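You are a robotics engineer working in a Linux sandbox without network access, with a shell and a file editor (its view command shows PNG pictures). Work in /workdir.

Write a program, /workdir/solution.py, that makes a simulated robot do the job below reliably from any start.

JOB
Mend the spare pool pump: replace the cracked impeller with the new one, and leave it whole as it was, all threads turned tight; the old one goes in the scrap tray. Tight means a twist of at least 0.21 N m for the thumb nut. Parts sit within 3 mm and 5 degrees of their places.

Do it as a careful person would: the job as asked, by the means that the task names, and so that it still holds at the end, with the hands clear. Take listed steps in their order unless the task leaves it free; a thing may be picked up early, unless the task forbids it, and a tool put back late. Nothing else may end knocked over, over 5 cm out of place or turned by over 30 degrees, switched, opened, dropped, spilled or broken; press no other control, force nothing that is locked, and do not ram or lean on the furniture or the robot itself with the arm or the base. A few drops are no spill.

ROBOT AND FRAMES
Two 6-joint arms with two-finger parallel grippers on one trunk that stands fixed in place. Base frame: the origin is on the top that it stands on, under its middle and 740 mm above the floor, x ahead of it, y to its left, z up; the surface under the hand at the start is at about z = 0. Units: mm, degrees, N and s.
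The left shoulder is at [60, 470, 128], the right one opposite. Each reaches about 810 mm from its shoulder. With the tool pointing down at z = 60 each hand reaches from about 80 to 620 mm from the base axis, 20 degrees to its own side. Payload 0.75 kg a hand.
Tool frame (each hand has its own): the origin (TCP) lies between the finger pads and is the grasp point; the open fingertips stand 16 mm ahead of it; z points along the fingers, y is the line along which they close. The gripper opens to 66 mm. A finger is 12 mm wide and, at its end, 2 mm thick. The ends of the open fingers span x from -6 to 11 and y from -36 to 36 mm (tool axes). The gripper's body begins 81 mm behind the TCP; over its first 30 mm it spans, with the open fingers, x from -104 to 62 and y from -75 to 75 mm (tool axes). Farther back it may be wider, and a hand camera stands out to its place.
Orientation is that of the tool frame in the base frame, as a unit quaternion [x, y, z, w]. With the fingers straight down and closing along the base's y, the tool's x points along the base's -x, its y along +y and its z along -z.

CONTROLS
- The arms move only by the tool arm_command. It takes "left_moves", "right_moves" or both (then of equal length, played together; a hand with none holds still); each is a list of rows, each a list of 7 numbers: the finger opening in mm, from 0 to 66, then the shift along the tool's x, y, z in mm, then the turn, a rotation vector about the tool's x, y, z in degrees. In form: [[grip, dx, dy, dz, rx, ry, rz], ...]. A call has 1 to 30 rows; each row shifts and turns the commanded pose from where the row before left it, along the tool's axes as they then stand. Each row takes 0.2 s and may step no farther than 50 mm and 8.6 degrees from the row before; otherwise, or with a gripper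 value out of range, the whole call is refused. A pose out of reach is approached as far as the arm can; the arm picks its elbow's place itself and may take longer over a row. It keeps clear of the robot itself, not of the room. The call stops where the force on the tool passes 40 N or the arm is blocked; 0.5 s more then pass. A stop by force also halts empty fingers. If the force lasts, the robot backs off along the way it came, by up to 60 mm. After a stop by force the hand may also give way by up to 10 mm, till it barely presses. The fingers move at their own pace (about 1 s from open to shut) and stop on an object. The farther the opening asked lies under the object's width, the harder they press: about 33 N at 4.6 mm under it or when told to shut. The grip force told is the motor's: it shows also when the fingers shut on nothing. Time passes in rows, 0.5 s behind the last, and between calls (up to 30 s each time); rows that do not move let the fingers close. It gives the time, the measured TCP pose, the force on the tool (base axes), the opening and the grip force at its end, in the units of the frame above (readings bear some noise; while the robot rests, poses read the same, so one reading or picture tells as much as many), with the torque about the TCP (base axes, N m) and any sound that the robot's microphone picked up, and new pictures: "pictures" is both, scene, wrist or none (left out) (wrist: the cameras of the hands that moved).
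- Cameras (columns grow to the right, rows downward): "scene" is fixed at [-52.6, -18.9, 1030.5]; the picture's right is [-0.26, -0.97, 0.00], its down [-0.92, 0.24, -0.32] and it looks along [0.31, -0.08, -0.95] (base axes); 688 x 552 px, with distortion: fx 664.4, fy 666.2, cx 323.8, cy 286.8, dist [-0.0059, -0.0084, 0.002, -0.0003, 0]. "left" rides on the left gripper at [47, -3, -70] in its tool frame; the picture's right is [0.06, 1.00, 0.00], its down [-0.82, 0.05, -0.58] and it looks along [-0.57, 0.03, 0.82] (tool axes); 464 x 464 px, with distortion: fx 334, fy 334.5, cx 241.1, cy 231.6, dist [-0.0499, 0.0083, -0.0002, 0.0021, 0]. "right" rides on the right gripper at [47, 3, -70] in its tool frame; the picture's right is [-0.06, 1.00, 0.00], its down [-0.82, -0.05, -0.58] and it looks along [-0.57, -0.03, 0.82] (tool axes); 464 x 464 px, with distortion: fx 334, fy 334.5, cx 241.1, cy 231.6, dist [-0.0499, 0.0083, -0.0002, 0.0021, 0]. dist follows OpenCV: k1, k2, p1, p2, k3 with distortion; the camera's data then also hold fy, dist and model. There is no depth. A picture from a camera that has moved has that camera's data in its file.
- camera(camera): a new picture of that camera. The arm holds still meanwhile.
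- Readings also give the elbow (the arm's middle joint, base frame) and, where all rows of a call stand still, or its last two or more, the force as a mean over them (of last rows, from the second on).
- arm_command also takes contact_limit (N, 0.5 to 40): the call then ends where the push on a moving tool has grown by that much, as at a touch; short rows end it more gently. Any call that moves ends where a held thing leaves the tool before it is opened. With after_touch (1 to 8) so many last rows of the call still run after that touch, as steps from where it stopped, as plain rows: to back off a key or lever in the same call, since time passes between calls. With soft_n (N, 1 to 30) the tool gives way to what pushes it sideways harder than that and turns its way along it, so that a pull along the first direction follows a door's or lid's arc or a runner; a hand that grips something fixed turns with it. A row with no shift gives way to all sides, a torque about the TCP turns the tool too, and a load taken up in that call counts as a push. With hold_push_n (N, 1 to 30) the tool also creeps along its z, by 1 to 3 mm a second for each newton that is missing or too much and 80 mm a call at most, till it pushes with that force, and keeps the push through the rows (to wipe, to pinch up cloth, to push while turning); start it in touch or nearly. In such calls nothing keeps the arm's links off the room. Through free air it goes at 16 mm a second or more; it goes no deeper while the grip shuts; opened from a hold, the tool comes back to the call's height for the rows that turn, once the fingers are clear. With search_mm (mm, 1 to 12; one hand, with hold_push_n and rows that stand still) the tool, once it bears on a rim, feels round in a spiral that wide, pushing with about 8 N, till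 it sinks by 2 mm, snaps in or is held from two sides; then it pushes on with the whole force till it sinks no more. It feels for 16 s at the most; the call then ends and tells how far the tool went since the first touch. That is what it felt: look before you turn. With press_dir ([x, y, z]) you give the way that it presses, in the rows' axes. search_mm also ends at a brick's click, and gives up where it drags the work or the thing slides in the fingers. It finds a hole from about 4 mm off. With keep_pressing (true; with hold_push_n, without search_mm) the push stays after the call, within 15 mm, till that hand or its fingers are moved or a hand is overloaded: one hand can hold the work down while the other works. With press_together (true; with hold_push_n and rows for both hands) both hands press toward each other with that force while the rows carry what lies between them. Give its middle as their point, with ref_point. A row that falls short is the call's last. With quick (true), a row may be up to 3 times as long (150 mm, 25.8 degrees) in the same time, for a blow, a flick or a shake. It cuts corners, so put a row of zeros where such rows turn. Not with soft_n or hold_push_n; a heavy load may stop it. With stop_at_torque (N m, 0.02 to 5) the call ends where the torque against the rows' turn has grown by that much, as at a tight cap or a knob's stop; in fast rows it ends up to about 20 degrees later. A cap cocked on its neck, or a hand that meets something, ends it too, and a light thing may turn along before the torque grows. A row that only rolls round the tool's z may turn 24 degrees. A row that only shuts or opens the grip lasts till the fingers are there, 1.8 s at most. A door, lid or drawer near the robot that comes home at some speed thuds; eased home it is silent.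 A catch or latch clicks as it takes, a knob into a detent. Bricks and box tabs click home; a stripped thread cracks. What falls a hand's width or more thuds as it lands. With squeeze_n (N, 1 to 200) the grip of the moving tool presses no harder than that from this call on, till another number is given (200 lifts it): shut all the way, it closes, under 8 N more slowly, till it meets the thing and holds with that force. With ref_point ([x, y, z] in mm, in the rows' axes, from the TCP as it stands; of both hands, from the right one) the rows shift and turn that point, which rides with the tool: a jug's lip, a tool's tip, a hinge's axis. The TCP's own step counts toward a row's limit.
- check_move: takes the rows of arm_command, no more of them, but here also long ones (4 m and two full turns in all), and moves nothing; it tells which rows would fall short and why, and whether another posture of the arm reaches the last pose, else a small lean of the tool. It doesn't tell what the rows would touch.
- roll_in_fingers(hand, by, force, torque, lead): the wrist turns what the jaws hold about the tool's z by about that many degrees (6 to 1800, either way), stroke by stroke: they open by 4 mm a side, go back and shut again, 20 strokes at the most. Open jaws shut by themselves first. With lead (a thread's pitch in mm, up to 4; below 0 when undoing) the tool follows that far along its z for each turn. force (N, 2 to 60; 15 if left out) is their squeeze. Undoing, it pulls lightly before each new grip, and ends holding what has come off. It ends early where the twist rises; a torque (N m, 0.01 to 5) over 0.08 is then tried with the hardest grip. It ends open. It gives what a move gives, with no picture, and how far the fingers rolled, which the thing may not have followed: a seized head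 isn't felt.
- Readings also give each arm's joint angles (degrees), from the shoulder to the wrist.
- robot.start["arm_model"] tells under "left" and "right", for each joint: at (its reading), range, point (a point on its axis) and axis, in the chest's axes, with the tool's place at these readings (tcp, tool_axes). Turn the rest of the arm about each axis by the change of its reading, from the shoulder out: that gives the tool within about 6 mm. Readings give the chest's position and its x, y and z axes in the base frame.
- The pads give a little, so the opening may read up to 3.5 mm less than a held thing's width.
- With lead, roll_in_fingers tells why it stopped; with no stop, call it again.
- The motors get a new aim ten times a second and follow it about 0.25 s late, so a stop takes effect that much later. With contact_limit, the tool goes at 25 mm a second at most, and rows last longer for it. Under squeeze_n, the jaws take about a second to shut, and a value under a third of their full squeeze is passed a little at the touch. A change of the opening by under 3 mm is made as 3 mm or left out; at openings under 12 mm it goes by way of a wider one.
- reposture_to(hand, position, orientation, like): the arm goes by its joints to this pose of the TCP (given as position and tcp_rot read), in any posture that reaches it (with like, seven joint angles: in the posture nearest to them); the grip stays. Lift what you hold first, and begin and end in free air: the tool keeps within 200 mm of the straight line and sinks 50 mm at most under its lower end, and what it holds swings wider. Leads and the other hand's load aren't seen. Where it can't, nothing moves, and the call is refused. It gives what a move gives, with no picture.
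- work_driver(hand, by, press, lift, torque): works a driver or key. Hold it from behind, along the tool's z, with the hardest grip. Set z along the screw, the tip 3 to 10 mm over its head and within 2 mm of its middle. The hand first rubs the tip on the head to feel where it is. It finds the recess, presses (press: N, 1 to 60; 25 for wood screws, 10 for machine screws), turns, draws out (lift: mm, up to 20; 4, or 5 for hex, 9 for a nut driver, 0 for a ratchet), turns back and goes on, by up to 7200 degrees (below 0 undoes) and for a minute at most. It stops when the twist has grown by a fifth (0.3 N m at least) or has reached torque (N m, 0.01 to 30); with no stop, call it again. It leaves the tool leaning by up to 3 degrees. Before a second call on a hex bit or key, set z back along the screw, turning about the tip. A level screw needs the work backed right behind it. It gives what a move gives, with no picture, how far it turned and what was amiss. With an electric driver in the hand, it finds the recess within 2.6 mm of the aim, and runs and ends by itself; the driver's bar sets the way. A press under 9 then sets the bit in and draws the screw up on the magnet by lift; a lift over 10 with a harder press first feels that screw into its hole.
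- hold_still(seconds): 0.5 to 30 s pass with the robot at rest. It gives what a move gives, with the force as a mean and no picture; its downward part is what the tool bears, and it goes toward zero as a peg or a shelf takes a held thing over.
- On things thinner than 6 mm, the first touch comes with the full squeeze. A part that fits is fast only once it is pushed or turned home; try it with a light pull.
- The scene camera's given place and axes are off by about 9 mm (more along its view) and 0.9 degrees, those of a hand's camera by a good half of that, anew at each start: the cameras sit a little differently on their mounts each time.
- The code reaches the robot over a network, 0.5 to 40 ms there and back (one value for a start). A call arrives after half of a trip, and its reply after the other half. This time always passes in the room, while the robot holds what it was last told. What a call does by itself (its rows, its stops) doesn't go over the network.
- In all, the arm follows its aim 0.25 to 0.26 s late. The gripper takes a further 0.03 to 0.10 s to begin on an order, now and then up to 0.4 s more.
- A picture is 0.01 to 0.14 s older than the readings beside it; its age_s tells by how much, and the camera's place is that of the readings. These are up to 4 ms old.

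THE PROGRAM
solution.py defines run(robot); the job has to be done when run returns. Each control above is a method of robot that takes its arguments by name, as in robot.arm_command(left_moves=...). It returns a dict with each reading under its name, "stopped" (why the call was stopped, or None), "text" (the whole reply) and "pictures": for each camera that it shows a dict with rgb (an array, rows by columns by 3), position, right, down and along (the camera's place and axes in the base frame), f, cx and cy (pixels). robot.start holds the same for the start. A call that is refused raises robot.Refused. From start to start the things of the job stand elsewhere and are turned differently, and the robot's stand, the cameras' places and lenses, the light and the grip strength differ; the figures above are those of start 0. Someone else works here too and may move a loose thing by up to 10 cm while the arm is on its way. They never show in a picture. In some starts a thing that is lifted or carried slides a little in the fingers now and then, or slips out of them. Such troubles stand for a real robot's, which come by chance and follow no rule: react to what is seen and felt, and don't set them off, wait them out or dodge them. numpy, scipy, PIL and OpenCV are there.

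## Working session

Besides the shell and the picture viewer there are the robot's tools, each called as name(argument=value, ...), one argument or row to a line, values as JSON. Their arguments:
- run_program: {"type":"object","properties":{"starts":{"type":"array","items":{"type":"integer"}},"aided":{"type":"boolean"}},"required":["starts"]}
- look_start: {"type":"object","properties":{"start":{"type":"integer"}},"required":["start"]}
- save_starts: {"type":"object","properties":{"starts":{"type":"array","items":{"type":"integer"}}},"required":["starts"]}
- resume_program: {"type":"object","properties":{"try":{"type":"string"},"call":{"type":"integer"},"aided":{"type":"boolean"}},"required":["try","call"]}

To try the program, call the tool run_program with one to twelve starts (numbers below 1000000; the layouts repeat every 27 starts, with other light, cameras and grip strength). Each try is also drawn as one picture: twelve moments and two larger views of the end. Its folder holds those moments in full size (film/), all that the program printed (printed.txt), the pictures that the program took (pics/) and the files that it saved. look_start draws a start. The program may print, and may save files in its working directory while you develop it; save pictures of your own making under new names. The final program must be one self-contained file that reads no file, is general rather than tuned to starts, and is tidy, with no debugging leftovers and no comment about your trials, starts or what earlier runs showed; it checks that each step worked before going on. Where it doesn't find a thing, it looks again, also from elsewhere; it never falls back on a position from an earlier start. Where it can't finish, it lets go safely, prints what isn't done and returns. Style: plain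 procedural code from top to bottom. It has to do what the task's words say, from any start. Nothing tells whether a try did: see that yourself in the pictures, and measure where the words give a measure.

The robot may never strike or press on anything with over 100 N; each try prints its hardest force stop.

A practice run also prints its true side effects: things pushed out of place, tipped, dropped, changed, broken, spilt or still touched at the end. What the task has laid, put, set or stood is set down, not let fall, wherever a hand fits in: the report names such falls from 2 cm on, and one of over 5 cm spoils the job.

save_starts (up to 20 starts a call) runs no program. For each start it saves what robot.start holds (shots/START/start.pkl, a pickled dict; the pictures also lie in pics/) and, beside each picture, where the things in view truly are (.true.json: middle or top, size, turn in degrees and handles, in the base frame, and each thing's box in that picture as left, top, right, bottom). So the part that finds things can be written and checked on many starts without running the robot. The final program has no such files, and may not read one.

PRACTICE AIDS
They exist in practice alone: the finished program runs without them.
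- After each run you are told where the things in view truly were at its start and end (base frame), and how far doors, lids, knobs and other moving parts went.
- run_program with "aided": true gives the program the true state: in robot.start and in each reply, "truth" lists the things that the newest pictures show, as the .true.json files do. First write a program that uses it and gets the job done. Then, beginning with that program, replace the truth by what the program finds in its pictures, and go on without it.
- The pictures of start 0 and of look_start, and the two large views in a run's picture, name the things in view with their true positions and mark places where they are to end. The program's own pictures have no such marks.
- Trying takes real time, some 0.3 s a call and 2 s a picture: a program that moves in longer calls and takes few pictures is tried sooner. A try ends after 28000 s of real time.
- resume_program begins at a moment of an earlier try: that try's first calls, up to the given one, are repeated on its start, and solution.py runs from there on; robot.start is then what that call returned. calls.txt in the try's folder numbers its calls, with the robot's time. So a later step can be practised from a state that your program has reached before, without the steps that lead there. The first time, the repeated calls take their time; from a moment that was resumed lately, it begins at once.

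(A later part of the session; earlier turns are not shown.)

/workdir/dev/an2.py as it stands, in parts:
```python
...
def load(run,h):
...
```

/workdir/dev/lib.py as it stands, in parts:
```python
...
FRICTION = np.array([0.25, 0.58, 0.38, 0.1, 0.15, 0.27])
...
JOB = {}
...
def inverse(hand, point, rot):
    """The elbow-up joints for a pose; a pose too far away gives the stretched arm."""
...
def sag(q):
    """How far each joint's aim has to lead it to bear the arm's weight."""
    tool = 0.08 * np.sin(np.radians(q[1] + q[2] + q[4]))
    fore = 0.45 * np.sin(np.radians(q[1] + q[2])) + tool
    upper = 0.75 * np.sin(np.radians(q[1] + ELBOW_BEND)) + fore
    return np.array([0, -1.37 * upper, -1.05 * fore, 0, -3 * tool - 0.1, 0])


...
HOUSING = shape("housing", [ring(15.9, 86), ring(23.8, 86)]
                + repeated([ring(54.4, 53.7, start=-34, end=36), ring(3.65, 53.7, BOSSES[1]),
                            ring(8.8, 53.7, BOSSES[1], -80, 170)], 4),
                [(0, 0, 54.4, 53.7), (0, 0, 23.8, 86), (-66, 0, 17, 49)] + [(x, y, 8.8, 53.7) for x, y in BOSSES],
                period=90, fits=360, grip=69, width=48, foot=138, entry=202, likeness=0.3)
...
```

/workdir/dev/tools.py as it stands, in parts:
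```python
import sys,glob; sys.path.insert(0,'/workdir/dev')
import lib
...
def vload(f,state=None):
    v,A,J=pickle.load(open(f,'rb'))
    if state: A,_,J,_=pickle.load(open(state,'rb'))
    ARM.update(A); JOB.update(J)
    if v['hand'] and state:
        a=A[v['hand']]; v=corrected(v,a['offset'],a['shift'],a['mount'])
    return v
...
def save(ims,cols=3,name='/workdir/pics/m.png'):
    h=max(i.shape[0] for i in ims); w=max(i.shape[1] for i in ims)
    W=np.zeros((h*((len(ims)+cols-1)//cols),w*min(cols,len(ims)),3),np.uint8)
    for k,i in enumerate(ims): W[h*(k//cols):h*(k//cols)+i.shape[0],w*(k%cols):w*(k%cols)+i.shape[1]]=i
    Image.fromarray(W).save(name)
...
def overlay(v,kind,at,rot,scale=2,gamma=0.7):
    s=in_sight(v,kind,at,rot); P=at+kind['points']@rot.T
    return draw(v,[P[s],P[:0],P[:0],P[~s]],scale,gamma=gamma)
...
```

View /workdir/runs/026_start2/film.png

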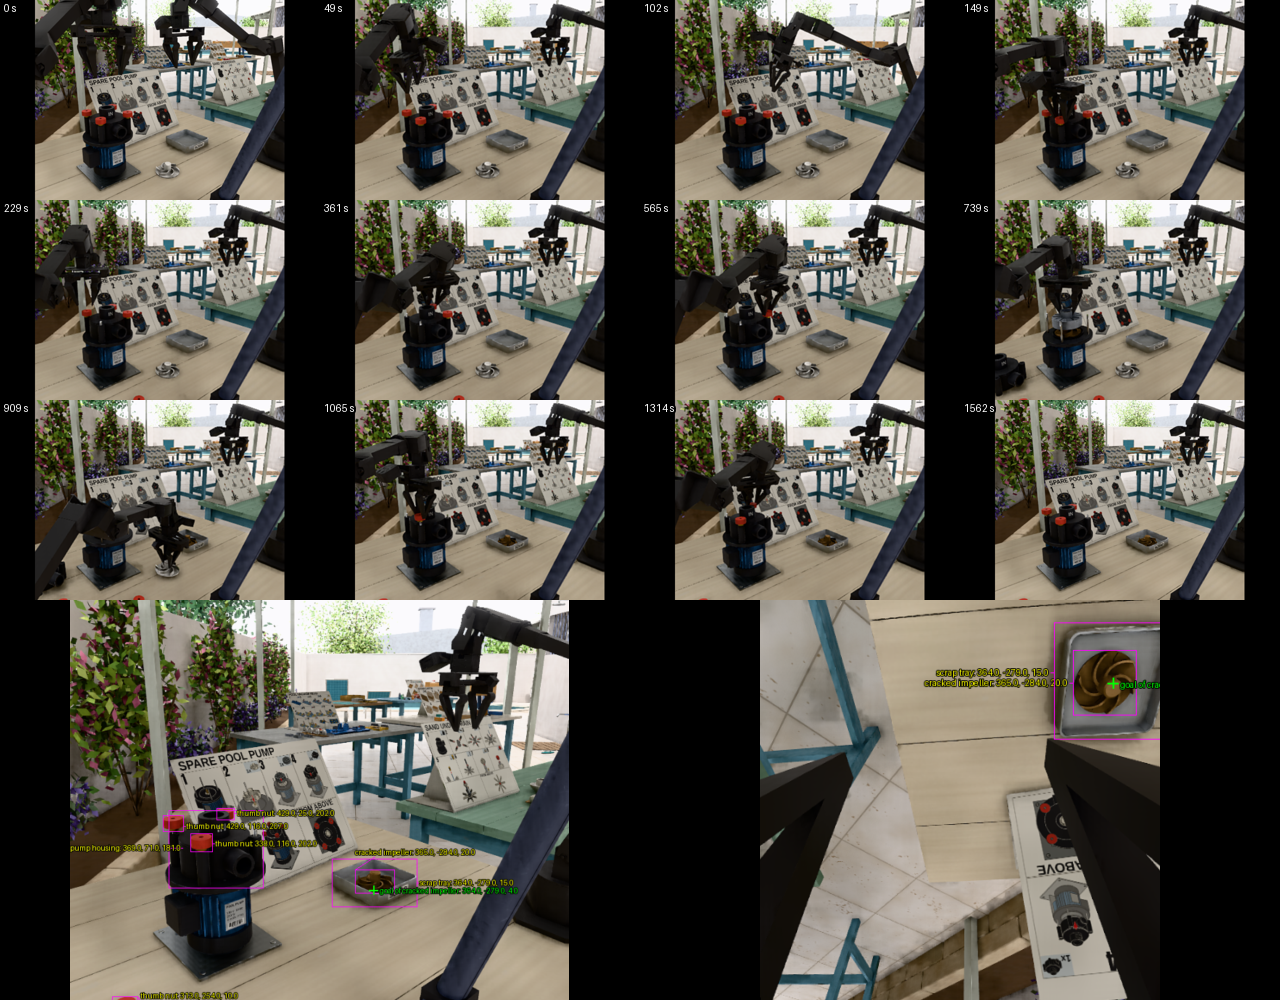

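```bash
cd /workdir/runs; f(){ echo "=== $1 $2"; sed -n "$2p" 026_start$1/notes.txt | cut -c1-215; }; f 22 222,246; f 22 270,292; grep -n "housing" 026_start23/notes.txt | cut -c1-215; f 2 500,513
```

```text
=== 22 222,246
[265 679s] PICK right housing 2.50
[267 684s] sight housing score 0.55 q 0.82 [346.44 -36.66 138.2 ] -0.15 [0.02 0.31] moved [-0.23 -0.1   0.2 ] TRUE [334.0, -35.0] z[138.0, 224.0] yaw -90.0 tilt 0
[268 685s] settle 0 [-1.59 -1.4   0.45] [-0.02 -0.07 -0.03] [ 0.01  0.3  -0.65  0.09  0.37  0.01]
[269 686s] settle 1 [-0.37  0.51 -1.13] [-0.02 -0.07 -0.03] [-0.03  0.32 -0.76  0.13  0.48 -0.03]
[271 689s] sight housing score 0.32 q 0.84 [346.44 -36.67 138.25] -46.36 [0.   0.22] moved [-0.   -0.01  0.05] TRUE [334.0, -35.0] z[138.0, 224.0] yaw -90.0 tilt 0
[271 689s] settle 0 [-0.19  2.84 -0.58] [-0.02  0.42 46.21] [-0.03 -0.03 -0.27  0.02  0.25 -0.04]
[272 691s] settle 1 [-0.65 -1.44  1.32] [ 0.08  0.32 -0.09] [ 0.02  0.08 -0.33 -0.11  0.17 -0.02]
[273 692s] settle 2 [ 0.25 -0.33  1.33] [ 0.32  0.22 -0.06] [ 0.09  0.14 -0.31 -0.25  0.16  0.01]
[274 693s] closed housing 46.80 [ 0.71  0.59 -0.84] 32.60
[274 693s] TROUBLE take_off housing a place is out of the right arm's reach
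[274 693s] CHECKPOINT trouble274
[275 694s] PICK right housing 2.50
[277 698s] sight housing score 0.50 q 0.84 [346.45 -35.55 138.16] -90.26 [-0.04  0.37] moved [ 0.01  1.12 -0.1 ] TRUE [334.0, -34.0] z[138.0, 224.0] yaw -90.0 tilt 0
[277 698s] TROUBLE take_off housing the housing has been turned
[277 698s] CHECKPOINT trouble277
[277 698s] PICK right housing 2.86
[279 701s] sight housing score 0.44 q 0.84 [346.92 -35.03 137.98] -90.14 [0.01 0.16] moved [ 0.47  0.52 -0.18] TRUE [334.0, -34.0] z[138.0, 224.0] yaw -90.0 tilt 0
[280 702s] settle 0 [-1.54  2.77 -4.01] [-0.44  0.26  0.11] [-0.12 -0.39  0.07 -0.23 -0.07 -0.08]
[281 703s] settle 1 [-0.16  2.28 -0.8 ] [0.3  0.01 0.08] [-0.15 -0.49  0.17 -0.31  0.03 -0.12]
[282 704s] settle 2 [ 0.74 -0.32 -0.97] [-0.1  -0.29 -0.09] [-0.16 -0.43 -0.02 -0.18  0.18 -0.16]
[284 707s] sight housing score 0.33 q 0.92 [347.01 -35.2  138.43] -83.92 [0.11 0.09] moved [ 0.09 -0.17  0.45] TRUE [334.0, -34.0] z[138.0, 224.0] yaw -90.0 tilt 0
[284 707s] settle 0 [0.53 1.25 0.06] [-0.04  0.01 -6.08] [-0.12 -0.69  0.49 -0.3  -0.05  0.01]
[285 708s] settle 1 [-0.49  0.75 -0.05] [ 0.09 -0.18  0.11] [-0.17 -0.67  0.43 -0.25  0.05 -0.01]
[286 710s] closed housing 47.00 [ 1.8  -2.17 -0.19] 33.00
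[287 714s] lifted 47.00 [ 0.77 -2.42 -3.26] [-8.9, -15.6, -12.9]
=== 22 270,292
[315 752s]   lower [ 304.42 -219.23   48.41] [ 0.26  0.39 -1.87] [2.0, 0.2, 3.4]
[316 753s]   lower [ 304.54 -219.45   47.  ] [0.38 0.17 0.23] [1.0, 0.4, 8.8]
[317 754s]   lower [ 304.53 -219.45   47.  ] [0.37 0.16 3.72] [-3.3, -5.3, 14.2]
[321 758s] sight diffuser score 0.51 q 0.70 [ 298.85 -219.31    0.08] -35.69 [-0.09  0.13] moved [-0.86  0.48 -0.34] TRUE [298.0, -218.0] z[0.0, 46.0] yaw -128.0 tilt 0
[321 758s] CHECKPOINT s10
[321 758s] PICK right old impeller 0.83
[323 762s] sight old impeller score 0.68 q 0.85 [346.94 -36.32 142.35] -0.14 [-0.15  0.03] moved [0.27 0.23 0.35] TRUE [348.0, -35.0] z[142.0, 173.0] yaw -90.0 tilt 0
[324 763s] settle 0 [ 1.   -0.24  0.74] [ 0.2   0.06 -0.15] [-0.2  -0.54  0.12 -0.24  0.31 -0.16]
[326 766s] sight old impeller score 0.55 q 0.85 [346.98 -36.53 142.3 ] -0.13 [-0.17  0.02] moved [ 0.04 -0.21 -0.05] TRUE [348.0, -35.0] z[142.0, 173.0] yaw -90.0 tilt 0
[326 766s] settle 0 [0.2  0.05 1.26] [ 0.04  0.16 -0.34] [-0.15 -0.57  0.34 -0.32  0.11 -0.35]
[327 767s] closed old impeller 21.80 [ 0.8  -0.3  -1.83] 32.90
[328 769s] lifted 21.80 [ 0.7  -0.06 -6.78] [-5.3, -7.8, -5.6]
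[328 769s] TROUBLE take_off old impeller the old impeller doesn't come away
[328 769s] CHECKPOINT trouble328
[329 770s] PICK right old impeller 0.83
[331 773s] sight old impeller score 0.36 q 0.39 [349.31 -31.66 145.65] 7.13 [-0.01 -0.22] moved [2.33 4.87 3.35] TRUE [348.0, -35.0] z[154.0, 186.0] yaw -90.0 tilt 1
[331 773s] TROUBLE take_off old impeller the old impeller isn't where it was
[331 773s] CHECKPOINT trouble331
[331 773s] PICK right old impeller 0.83
[333 776s] sight old impeller score 0.37 q 0.43 [349.27 -32.1  146.04] 6.80 [ 0.4 -0.6] moved [2.29 4.43 3.74] TRUE [348.0, -35.0] z[154.0, 186.0] yaw -90.0 tilt 1
[333 776s] TROUBLE take_off old impeller the old impeller isn't where it was
[333 776s] CHECKPOINT trouble333
[333 776s] PICK right old impeller 0.83
207:[265 663s] PICK left housing 2.50
208:[268 672s] sight housing score 0.53 q 0.77 [352.11  39.72 137.91] 0.63 [ 0.08 -0.21] moved [ 0.35  0.01 -0.09] TRUE [334.0, 35.0] z[138.0, 224.0] yaw -90.0 tilt 0
211:[272 676s] sight housing score 0.33 q 0.93 [351.6   39.61 137.77] 14.82 [ 0.24 -0.17] moved [-0.51 -0.11 -0.14] TRUE [334.0, 35.0] z[138.0, 224.0] yaw -90.0 tilt 0
216:[276 681s] closed housing 46.40 [-0.1   1.1  -0.18] 32.70
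218:[278 686s] hold housing score 0.29 q 0.92 [3.11 0.4  4.94] d [-0.96  0.7  -1.91] [-0.5  -0.49 -0.91] at [351.12  40.4  208.81] 15.81 TRUE [334.0, 35.0] z[208.0, 295.0] yaw -90.0 tilt 0
219:[278 686s] parking housing 0.96 [440. 230.   0.]
220:[280 690s] hold housing score 0.26 q 0.88 [4.62 0.11 6.65] d [ 0.66 -0.64  1.92] [-1.74 -0.74 -8.1 ] at [440.49 230.72  36.06] 33.00 TRUE [426.0, 223.0] z[35.0, 124.0] yaw -78.0 tilt 1
225:[289 700s] sight housing score 0.56 q 0.85 [440.12 230.93  -0.71] 4.27 [ 0.29 -0.31] moved [-0.18  1.02  0.06] TRUE [426.0, 224.0] z[0.0, 86.0] yaw -86.0 tilt 0
354:[434 904s] PICK left housing 2.78
355:[436 908s] sight housing score 0.65 q 0.87 [440.18 230.54  -1.21] 4.24 [ 0.14 -0.3 ] moved [ 0.06 -0.39 -0.5 ] TRUE [426.0, 224.0] z[0.0, 86.0] yaw -86.0 tilt 0
358:[440 913s] sight housing score 0.40 q 0.92 [440.03 230.6   -0.87] 4.28 [ 0.29 -0.55] moved [-0.15  0.06  0.34] TRUE [426.0, 224.0] z[0.0, 86.0] yaw -86.0 tilt 0
363:[444 917s] closed housing 47.20 [-0.   -0.21  0.1 ] 32.70
365:[446 919s] hold housing score 0.35 q 0.94 [2.61 0.05 6.57] d [-1.46 -0.08 -0.28] [-1.19 -0.48 -4.97] at [438.37 232.38   7.47] 9.74 TRUE [425.0, 226.0] z[7.0, 96.0] yaw -86.0 tilt 1
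366:[448 924s] hold housing score 0.33 q 0.94 [2.54 0.2  6.78] d [-0.23  0.3   0.25] [-0.22 -0.15 -0.34] at [348.85  38.32 216.15] 14.73 TRUE [331.0, 32.0] z[216.0, 302.0] yaw -81.0 tilt 0
374:[455 931s] probe housing 0 foot 203.27 [-0.3   0.23  4.57] TRUE [334.0, 33.0] z[203.0, 290.0] yaw -81.0 tilt 1
383:[464 939s] probe housing 1 foot 202.89 [ 0.11 -0.05  7.78] TRUE [336.0, 32.0] z[203.0, 289.0] yaw -80.0 tilt 0
388:[469 944s] probe housing 2 foot 202.77 [1.39 1.06 6.5 ] TRUE [336.0, 35.0] z[203.0, 289.0] yaw -82.0 tilt 0
396:[477 951s] probe housing 3 foot 202.91 [-0.3   0.83  5.78] TRUE [333.0, 35.0] z[202.0, 290.0] yaw -81.0 tilt 1
404:[485 958s] probe housing 4 foot 202.53 [ 0.11 -0.17  5.26] TRUE [332.0, 35.0] z[203.0, 289.0] yaw -80.0 tilt 0
412:[493 966s] probe housing 5 foot 202.95 [0.   0.16 6.76] TRUE [334.0, 32.0] z[202.0, 290.0] yaw -82.0 tilt 1
420:[501 973s] probe housing 6 foot 202.41 [0.11 0.03 5.56] TRUE [337.0, 32.0] z[203.0, 289.0] yaw -81.0 tilt 0
429:[510 982s] probe housing 7 foot 202.89 [-0.2  -0.34  5.57] TRUE [339.0, 32.0] z[202.0, 290.0] yaw -80.0 tilt 1
438:[519 990s] probe housing 8 foot 202.45 [0.2  0.45 7.48] TRUE [336.0, 36.0] z[203.0, 289.0] yaw -81.0 tilt 0
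448:[529 999s] probe housing 9 foot 202.26 [-0.1  -0.33  7.7 ] TRUE [334.0, 35.0] z[202.0, 289.0] yaw -80.0 tilt 1
456:[537 1007s] probe housing 10 foot 202.40 [-0.29  0.33  5.73] TRUE [333.0, 35.0] z[202.0, 290.0] yaw -80.0 tilt 0
464:[545 1014s] probe housing 11 foot 202.45 [-0.09  0.03  5.24] TRUE [332.0, 33.0] z[202.0, 289.0] yaw -81.0 tilt 0
472:[553 1022s] probe housing 12 foot 198.10 [-0.91  0.48  5.49] TRUE [332.0, 32.0] z[192.0, 290.0] yaw -79.0 tilt 4
480:[561 1029s] probe housing 13 foot 198.81 [-0.2   0.42  5.76] TRUE [332.0, 29.0] z[195.0, 290.0] yaw -78.0 tilt 3
488:[569 1036s] probe housing 14 foot 202.85 [ 0.61 -0.08  6.76] TRUE [335.0, 30.0] z[201.0, 291.0] yaw -80.0 tilt 2
513:[594 1059s] probe housing 15 foot 141.85 [-0.11 -0.03  5.79] TRUE [335.0, 30.0] z[141.0, 230.0] yaw -78.0 tilt 1
522:[603 1068s] probe housing 16 foot 140.53 [-0.14 -1.3   5.44] TRUE [337.0, 29.0] z[138.0, 231.0] yaw -76.0 tilt 3
523:[604 1069s] TROUBLE put_in housing the housing doesn't go in
525:[604 1069s] parking housing 0.96 [440. 230.   0.]
526:[606 1074s] hold housing score 0.34 q 0.91 [3.03 0.38 6.23] d [ 2.63  0.38 -1.14] [-0.11  1.85  0.24] at [439.6  230.67  40.3 ] 39.41 TRUE [429.0, 216.0] z[40.0, 128.0] yaw -51.0 tilt 1
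531:[615 1083s] sight housing score 0.58 q 0.82 [439.27 229.94  -0.63] 40.92 [ 0.23 -0.29] moved [-0.5   0.67  0.33] TRUE [428.0, 215.0] z[0.0, 86.0] yaw -49.0 tilt 0
532:[615 1083s] PICK left housing 2.51
533:[617 1087s] sight housing score 0.60 q 0.83 [439.5  230.13  -0.87] 40.94 [ 0.26 -0.23] moved [ 0.23  0.19 -0.24] TRUE [428.0, 215.0] z[0.0, 86.0] yaw -49.0 tilt 0
536:[621 1092s] sight housing score 0.41 q 0.90 [439.66 229.69  -0.92] 41.18 [ 0.24 -0.3 ] moved [ 0.16 -0.44 -0.04] TRUE [428.0, 215.0] z[0.0, 86.0] yaw -49.0 tilt 0
541:[625 1096s] closed housing 46.40 [-0.3  -0.9  -0.01] 33.00
543:[627 1098s] hold housing score 0.33 q 0.90 [2.04 0.43 6.07] d [-2.09  0.56 -0.77] [-0.17 -0.54 -0.23] at [437.77 230.63   7.37] 41.08 TRUE [427.0, 216.0] z[8.0, 95.0] yaw -50.0 tilt 0
544:[629 1103s] hold housing score 0.33 q 0.93 [1.98 0.1  5.86] d [-0.3  -0.41 -0.15] [ 0.08 -0.21  0.09] at [349.7   38.76 210.8 ] 14.49 TRUE [333.0, 31.0] z[210.0, 298.0] yaw -76.0 tilt 1
571:[655 1127s] probe housing 0 foot 138.63 [-0.15 -0.67  5.27] TRUE [335.0, 31.0] z[138.0, 225.0] yaw -76.0 tilt 0
572:[659 1131s] sight housing score 0.59 q 0.81 [351.73  39.59 137.89] 14.66 [ 0.06 -0.17] moved [-0.03  0.15 -0.45] TRUE [335.0, 32.0] z[138.0, 224.0] yaw -76.0 tilt 0
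573:[659 1131s] FITTED housing True [ 0.13 -0.02  0.13] -0.16 [ 0.06 -0.17]
=== 2 500,513
[585 1167s]   down 193.10 43.16 0.15 27.90 TRUE [338.0, 116.0] z[192.0, 211.0] yaw 97.0 tilt 0
[586 1168s]   down 193.05 25.89 0.13 27.90 TRUE [338.0, 116.0] z[192.0, 211.0] yaw 79.0 tilt 0
[587 1169s]   down 193.00 8.63 0.11 27.90 TRUE [338.0, 116.0] z[192.0, 211.0] yaw 62.0 tilt 0
[588 1170s]   down 192.95 -8.63 0.07 27.90 TRUE [338.0, 116.0] z[192.0, 211.0] yaw 45.0 tilt 0
[589 1170s]   down 192.90 -25.89 0.13 27.90 TRUE [338.0, 116.0] z[192.0, 211.0] yaw 28.0 tilt 0
[590 1171s]   down 192.86 -43.16 0.11 27.90 TRUE [338.0, 116.0] z[192.0, 211.0] yaw 10.0 tilt 0
[591 1172s]   down 192.81 -60.42 0.33 27.90 TRUE [338.0, 116.0] z[192.0, 211.0] yaw -6.0 tilt 0
[592 1176s]   regrip 28.10 [-1.68  0.54 -0.4 ]
[593 1177s]   tight 25 0.29 28.10 [-1.65  0.71 -0.39] TRUE [338.0, 116.0] z[192.0, 211.0] yaw -11.0 tilt 0
[594 1178s]   tight 20 0.37 28.10 [-1.49  0.77 -0.38] TRUE [338.0, 116.0] z[192.0, 211.0] yaw -15.0 tilt 0
[597 1181s] sight first nut score 0.85 q 0.85 [334.59 114.17 193.65] -150.00 [ 0. -0.] moved [-0.14 -0.14  1.65] TRUE [338.0, 116.0] z[192.0, 211.0] yaw -15.0 tilt 0
[597 1181s] TROUBLE screw_on first nut the first nut doesn't sit on the housing
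[597 1181s] CHECKPOINT trouble597
[599 1184s] sight first nut score 0.87 q 0.86 [334.77 114.06 193.3 ] -150.00 [ 0. -0.] moved [ 0.18 -0.11 -0.35] TRUE [338.0, 116.0] z[192.0, 211.0] yaw -15.0 tilt 0
```

```bash
cd /workdir/dev; cat > /tmp/a.py <<'E'
import sys; sys.path.insert(0,'/workdir/dev')
from tools import *
ims=[]
for r,n in [(23,'0268'),(23,'0272'),(23,'0278'),(23,'0280'),(23,'0440'),(23,'0446'),(23,'0448'),(23,'0629'),(22,'0267'),(22,'0271'),(22,'0284'),(2,'0284')]:
    f=glob.glob('/workdir/runs/026_start%d/views/%s*'%(r,n))[0]
    v=vload(f); p=JOB['PARTS']['housing']
    if 'held' in f: at,rot=v['tcp']+v['tool']@p['hold'][0],v['tool']@p['hold'][1]
    else: at,rot=p['at'],p['rot']
    im=overlay(v,HOUSING,at,rot,1,0.6); cv2.putText(im,'%d %s'%(r,f.split('/')[-1][:-4]),(3,12),0,0.45,(0,255,0),1); ims.append(im)
save(ims,4)
E
python3 /tmp/a.py
```

```text
(no output)
```

View /workdir/pics/m.png

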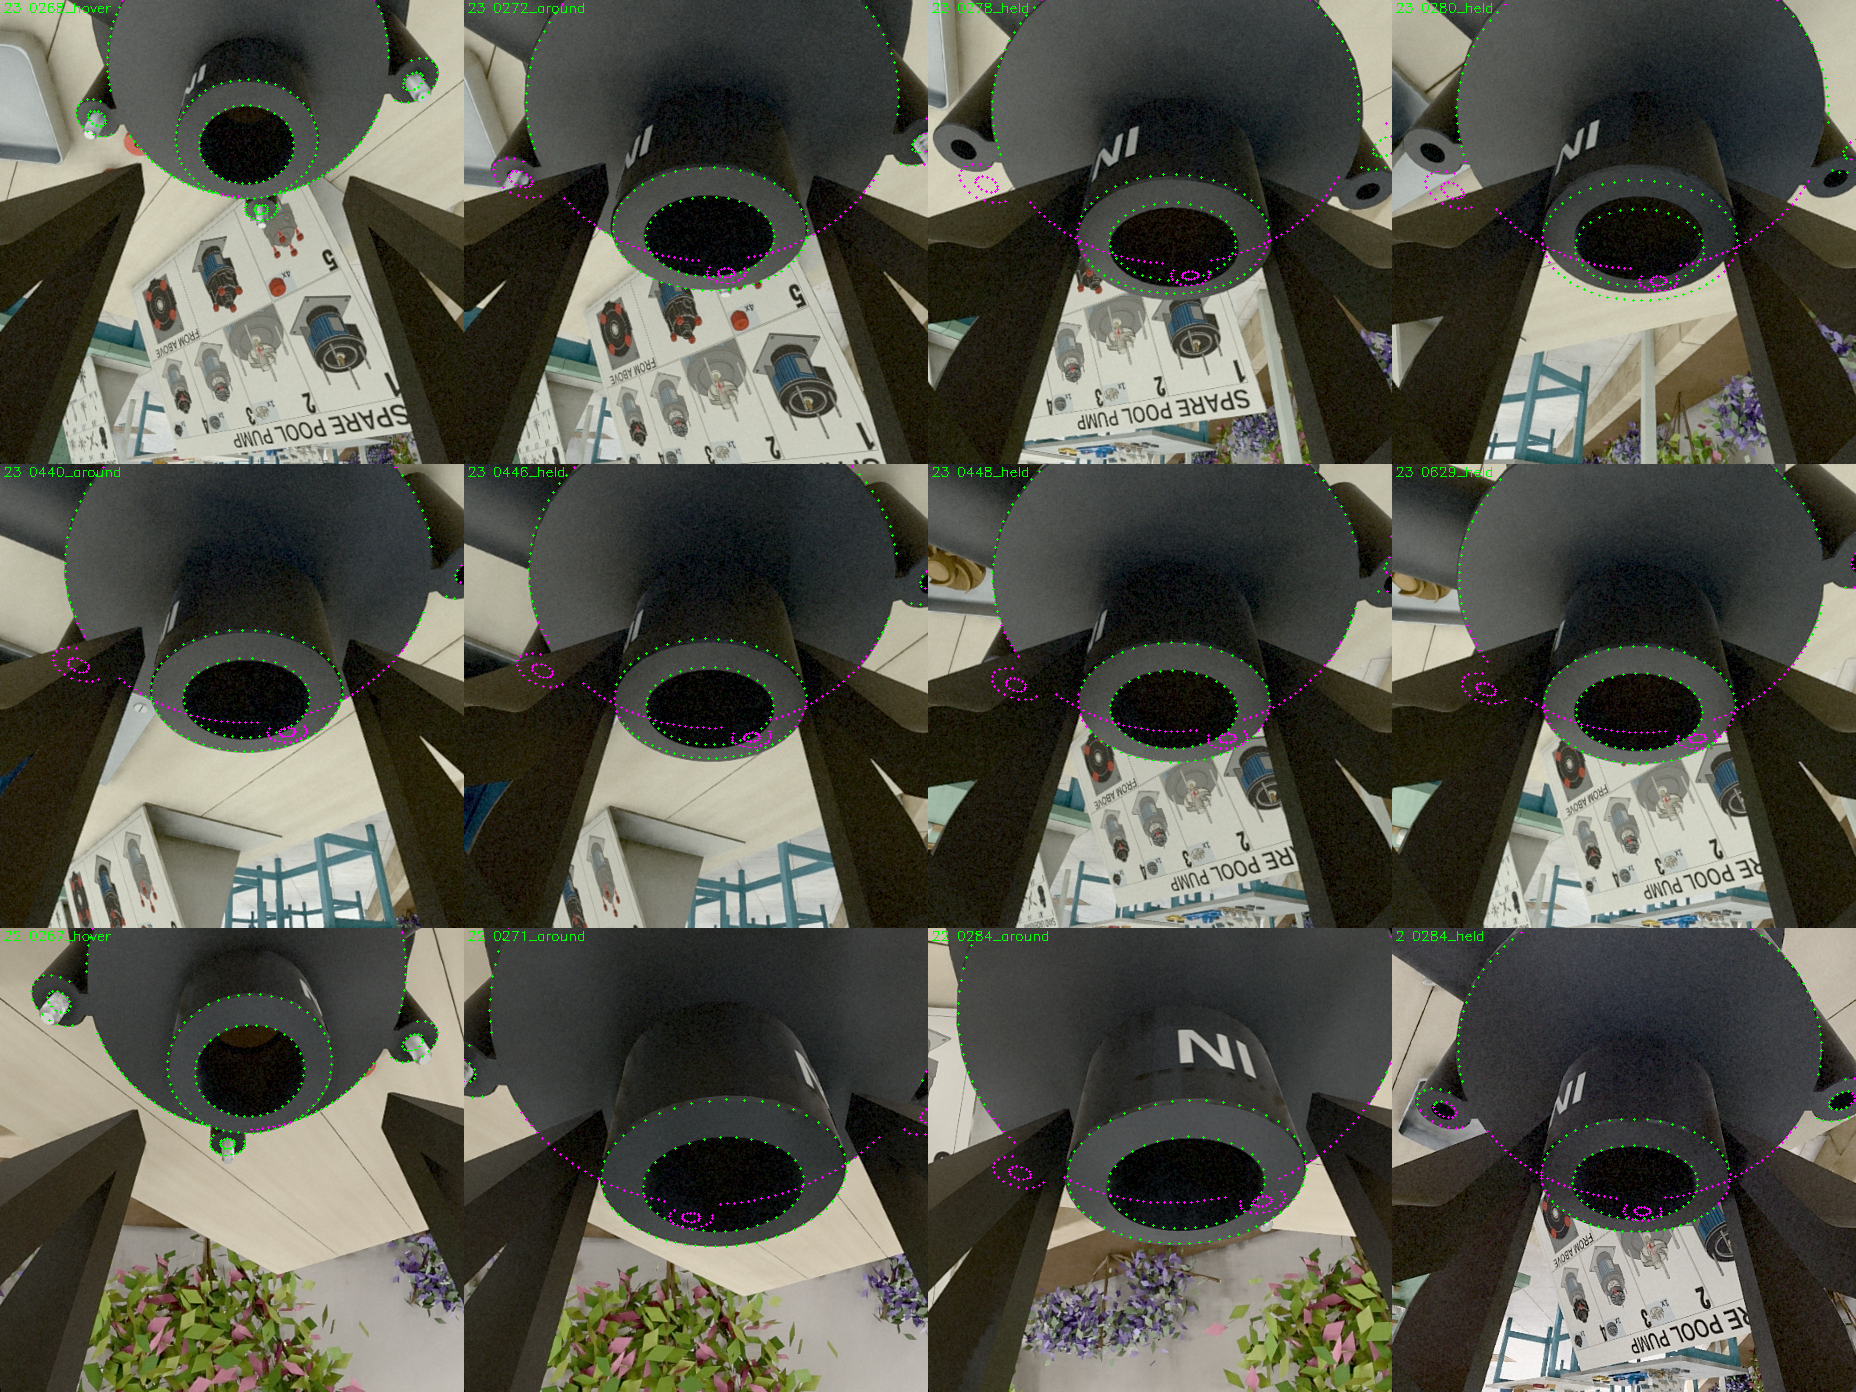

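```bash
cd /workdir/dev; cat > an8.py <<'E'
import sys; sys.path.insert(0,'/workdir/dev')
from tools import *
runs={'025_start0':9999,'026_start1':9999,'026_start2':272,'026_start6':9999,'026_start22':274,'026_start23':604}
for run,last in runs.items():
    D={'left':[],'right':[]}
    for f in sorted(glob.glob('/workdir/runs/%s/views/*'%run)):
        n=int(f.split('/')[-1][:4])
        if n>last or 'held' in f: continue
        v,A,J=pickle.load(open(f,'rb')); h=v['hand']; a=A[h]
        need=inverse(h,*a['aim'])-v['q']
        D[h].append(np.r_[v['q'],need,a['lean']])
    for h in D:
        d=np.array(D[h])
        if len(d)<20: continue
        q,need,lean=d[:,:6],d[:,6:12],d[:,12:]
        S=np.array([sag(x) for x in q])
        out=[]
        for j in range(6):
            ok=np.abs(lean[:,j])>0.9
            X=np.c_[lean[ok,j],np.ones(ok.sum())]
            if j in(1,2): X=np.c_[X,S[ok,j],lean[ok,j]*(-S[ok,j])]
            c=np.linalg.lstsq(X,(need-S)[ok,j],rcond=None)[0]
            r=(need-S)[ok,j]-X@c; r0=(need-S)[ok,j]-FRICTION[j]*lean[ok,j]
            out.append('%s r%.2f/%.2f'%(c,r.std(),np.sqrt((r0**2).mean())))
        print(run,h,len(d)); print('   ',' '.join(out))
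E
python3 an8.py; cd ../runs; grep -h "seen-model\|RUN DOWN" 026_*/notes.txt | cut -c1-80 | paste - - - -; grep -h "probe" 026_start[126]/notes.txt | awk '{print $4,$5,$6,$7,$8}' | paste - - - - -
```

```text
025_start0 left 60
    [ 0.21 -0.01] r0.19/0.20 [ 0.15 -0.28 -0.22  0.46] r0.17/0.23 [ 0.12 -0.71 -1.37  0.48] r0.23/0.27 [0.05 0.09] r0.17/0.20 [ 0.06 -0.03] r0.22/0.24 [ 0.22 -0.  ] r0.28/0.28
026_start1 left 68
    [ 0.26 -0.02] r0.20/0.20 [ 0.19 -0.26 -0.18  0.39] r0.21/0.25 [ 0.82 -0.39 -0.55 -0.8 ] r0.28/0.32 [0.05 0.05] r0.21/0.23 [0.09 0.06] r0.22/0.24 [ 0.25 -0.02] r0.21/0.21
026_start1 right 27
    [ 0.3  -0.22] r0.45/0.51 [ 0.47 -0.18 -0.14  0.01] r0.28/0.30 [ 3.74  4.97  9.69 -6.69] r0.45/0.58 [0.12 0.03] r0.28/0.29 [ 0.14 -0.  ] r0.27/0.27 [ 0.26 -0.13] r0.52/0.53
026_start2 left 31
    [ 0.3  -0.04] r0.12/0.13 [ 0.2  -0.2  -0.13  0.38] r0.22/0.25 [ 0.95 -0.22 -0.09 -1.21] r0.38/0.44 [ 0.02 -0.02] r0.17/0.19 [0.12 0.07] r0.31/0.32 [0.26 0.  ] r0.17/0.17
026_start6 left 48
    [ 0.23 -0.03] r0.16/0.17 [ 0.5  -0.2  -0.3   0.08] r0.17/0.22 [-0.58  0.27  0.96  2.33] r0.26/0.31 [ 0.03 -0.1 ] r0.19/0.23 [0.1  0.04] r0.23/0.25 [0.27 0.11] r0.22/0.25
026_start6 right 35
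    [ 0.19 -0.  ] r0.23/0.24 [0.22 0.02 0.11 0.4 ] r0.23/0.31 [0.06 0.59 1.84 0.99] r0.39/0.45 [0.05 0.04] r0.24/0.25 [0.14 0.1 ] r0.27/0.29 [ 0.3  -0.08] r0.28/0.29
026_start22 left 20
    [0.31 0.13] r0.09/0.18 [ 0.09 -0.03  0.08  0.42] r0.17/0.25 [-1.01 -0.21 -0.47  2.68] r0.35/0.38 [ 0.07 -0.21] r0.17/0.26 [ 0.03 -0.09] r0.25/0.28 [0.13 0.12] r0.24/0.31
026_start22 right 22
    [ 0.31 -0.02] r0.21/0.22 [-0.01 -0.13 -0.19  0.61] r0.27/0.34 [ 1.58 -0.11  0.3  -2.22] r0.50/0.60 [0.05 0.03] r0.21/0.22 [0.19 0.11] r0.32/0.34 [ 0.25 -0.05] r0.28/0.28
026_start23 left 37
    [0.25 0.04] r0.14/0.15 [ 0.1  -0.05 -0.19  0.5 ] r0.27/0.35 [-0.32  0.18  0.86  1.8 ] r0.50/0.54 [ 0.06 -0.11] r0.14/0.17 [0.07 0.06] r0.27/0.29 [0.23 0.11] r0.21/0.24
026_start23 right 25
    [0.23 0.09] r0.14/0.16 [ 0.11 -0.2  -0.22  0.41] r0.28/0.32 [-0.67 -0.87 -1.8   2.05] r0.34/0.35 [ 0.06 -0.09] r0.18/0.20 [0.13 0.05] r0.23/0.24 [0.23 0.09] r0.25/0.27
[85 149s]   seen-model [0.04 0.   0.56]	[125 243s]   seen-model [0.05 0.16 0.28]	[162 333s]   seen-model [0.22 0.17 0.31]	[224 522s]   seen-model [ 0.45 -0.02 -0.12]
[487 936s] RUN DOWN first nut [ 0.01 -0.11  6.  ]	[569 1063s] RUN DOWN third nut [0.21 0.15 5.87]	[636 1170s] RUN DOWN third nut [0.08 0.28 3.23]	[717 1323s] RUN DOWN second nut [0.09 0.29 5.33]
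[836 1486s] RUN DOWN fourth nut [ 0.37 -0.39  4.73]	[73 134s]   seen-model [-0.21 -0.71  0.66]	[114 235s]   seen-model [-0.4  -0.91 -0.16]	[150 325s]   seen-model [-0.71 -0.41  0.13]
[217 515s]   seen-model [-0.11 -0.44  0.83]	[562 1112s] RUN DOWN first nut [ 0.13 -0.55  5.99]	[602 1187s] RUN DOWN first nut [ 0.12 -0.76  0.65]	[718 1332s] RUN DOWN third nut [-0.44 -0.34  6.16]
[69 128s]   seen-model [-0.23 -0.29  1.42]	[126 309s]   seen-model [-0.26 -1.13  0.47]	[199 514s]   seen-model [0.18 0.77 1.02]	[235 600s]   seen-model [0.47 0.04 0.64]
[68 121s]   seen-model [-0.34  0.23  0.55]	[107 212s]   seen-model [-0.3   0.09 -0.28]	[143 300s]   seen-model [ 0.29 -0.12  0.37]	[219 498s]   seen-model [ 0.22 -0.26  0.75]
[691 1183s] RUN DOWN first nut [-0.3   0.2   5.74]	[755 1292s] RUN DOWN third nut [ 0.47 -0.04  5.99]	[69 127s]   seen-model [-0.29  0.23  1.  ]	[110 233s]   seen-model [-0.27 -0.09  0.06]
[152 336s]   seen-model [0.62 0.95 1.09]	[210 520s]   seen-model [0.55 0.09 0.52]	[529 987s] RUN DOWN first nut [-0.16  0.3   6.1 ]	[595 1102s] RUN DOWN third nut [0.65 0.66 6.53]
[677 1310s] RUN DOWN second nut [ 0.01 -0.18  5.41]	[780 1462s] RUN DOWN fourth nut [0.68 0.14 5.8 ]		
new impeller 0 foot 148.23	diffuser 0 foot 138.51 [	housing 0 foot 138.60 [1.26	first nut 0 foot 197.97	third nut 0 foot 201.39
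third nut 1 foot 203.37	third nut 2 foot 198.29	second nut 0 foot 198.09	fourth nut 0 foot 201.92	fourth nut 1 foot 201.92
fourth nut 2 foot 203.51	fourth nut 3 foot 202.11	fourth nut 4 foot 198.63	new impeller 0 foot 155.88	new impeller 1 foot 144.80
diffuser 0 foot 138.57 [-0.23	housing 0 foot 138.90 [-1.8	first nut 0 foot 201.33	first nut 1 foot 202.33	first nut 2 foot 198.93
third nut 0 foot 202.15	third nut 1 foot 202.59	third nut 2 foot 202.35	third nut 3 foot 198.41	second nut 0 foot 197.74
new impeller 0 foot 147.22	diffuser 0 foot 142.68 [0.16	diffuser 1 foot 142.96 [0.21	diffuser 2 foot 138.09 [	housing 0 foot 138.81 [-0.26
first nut 0 foot 202.56	first nut 1 foot 203.78	first nut 2 foot 201.99	first nut 3 foot 198.69	third nut 0 foot 199.47
second nut 0 foot 198.28	fourth nut 0 foot 201.40	fourth nut 1 foot 198.07		
```

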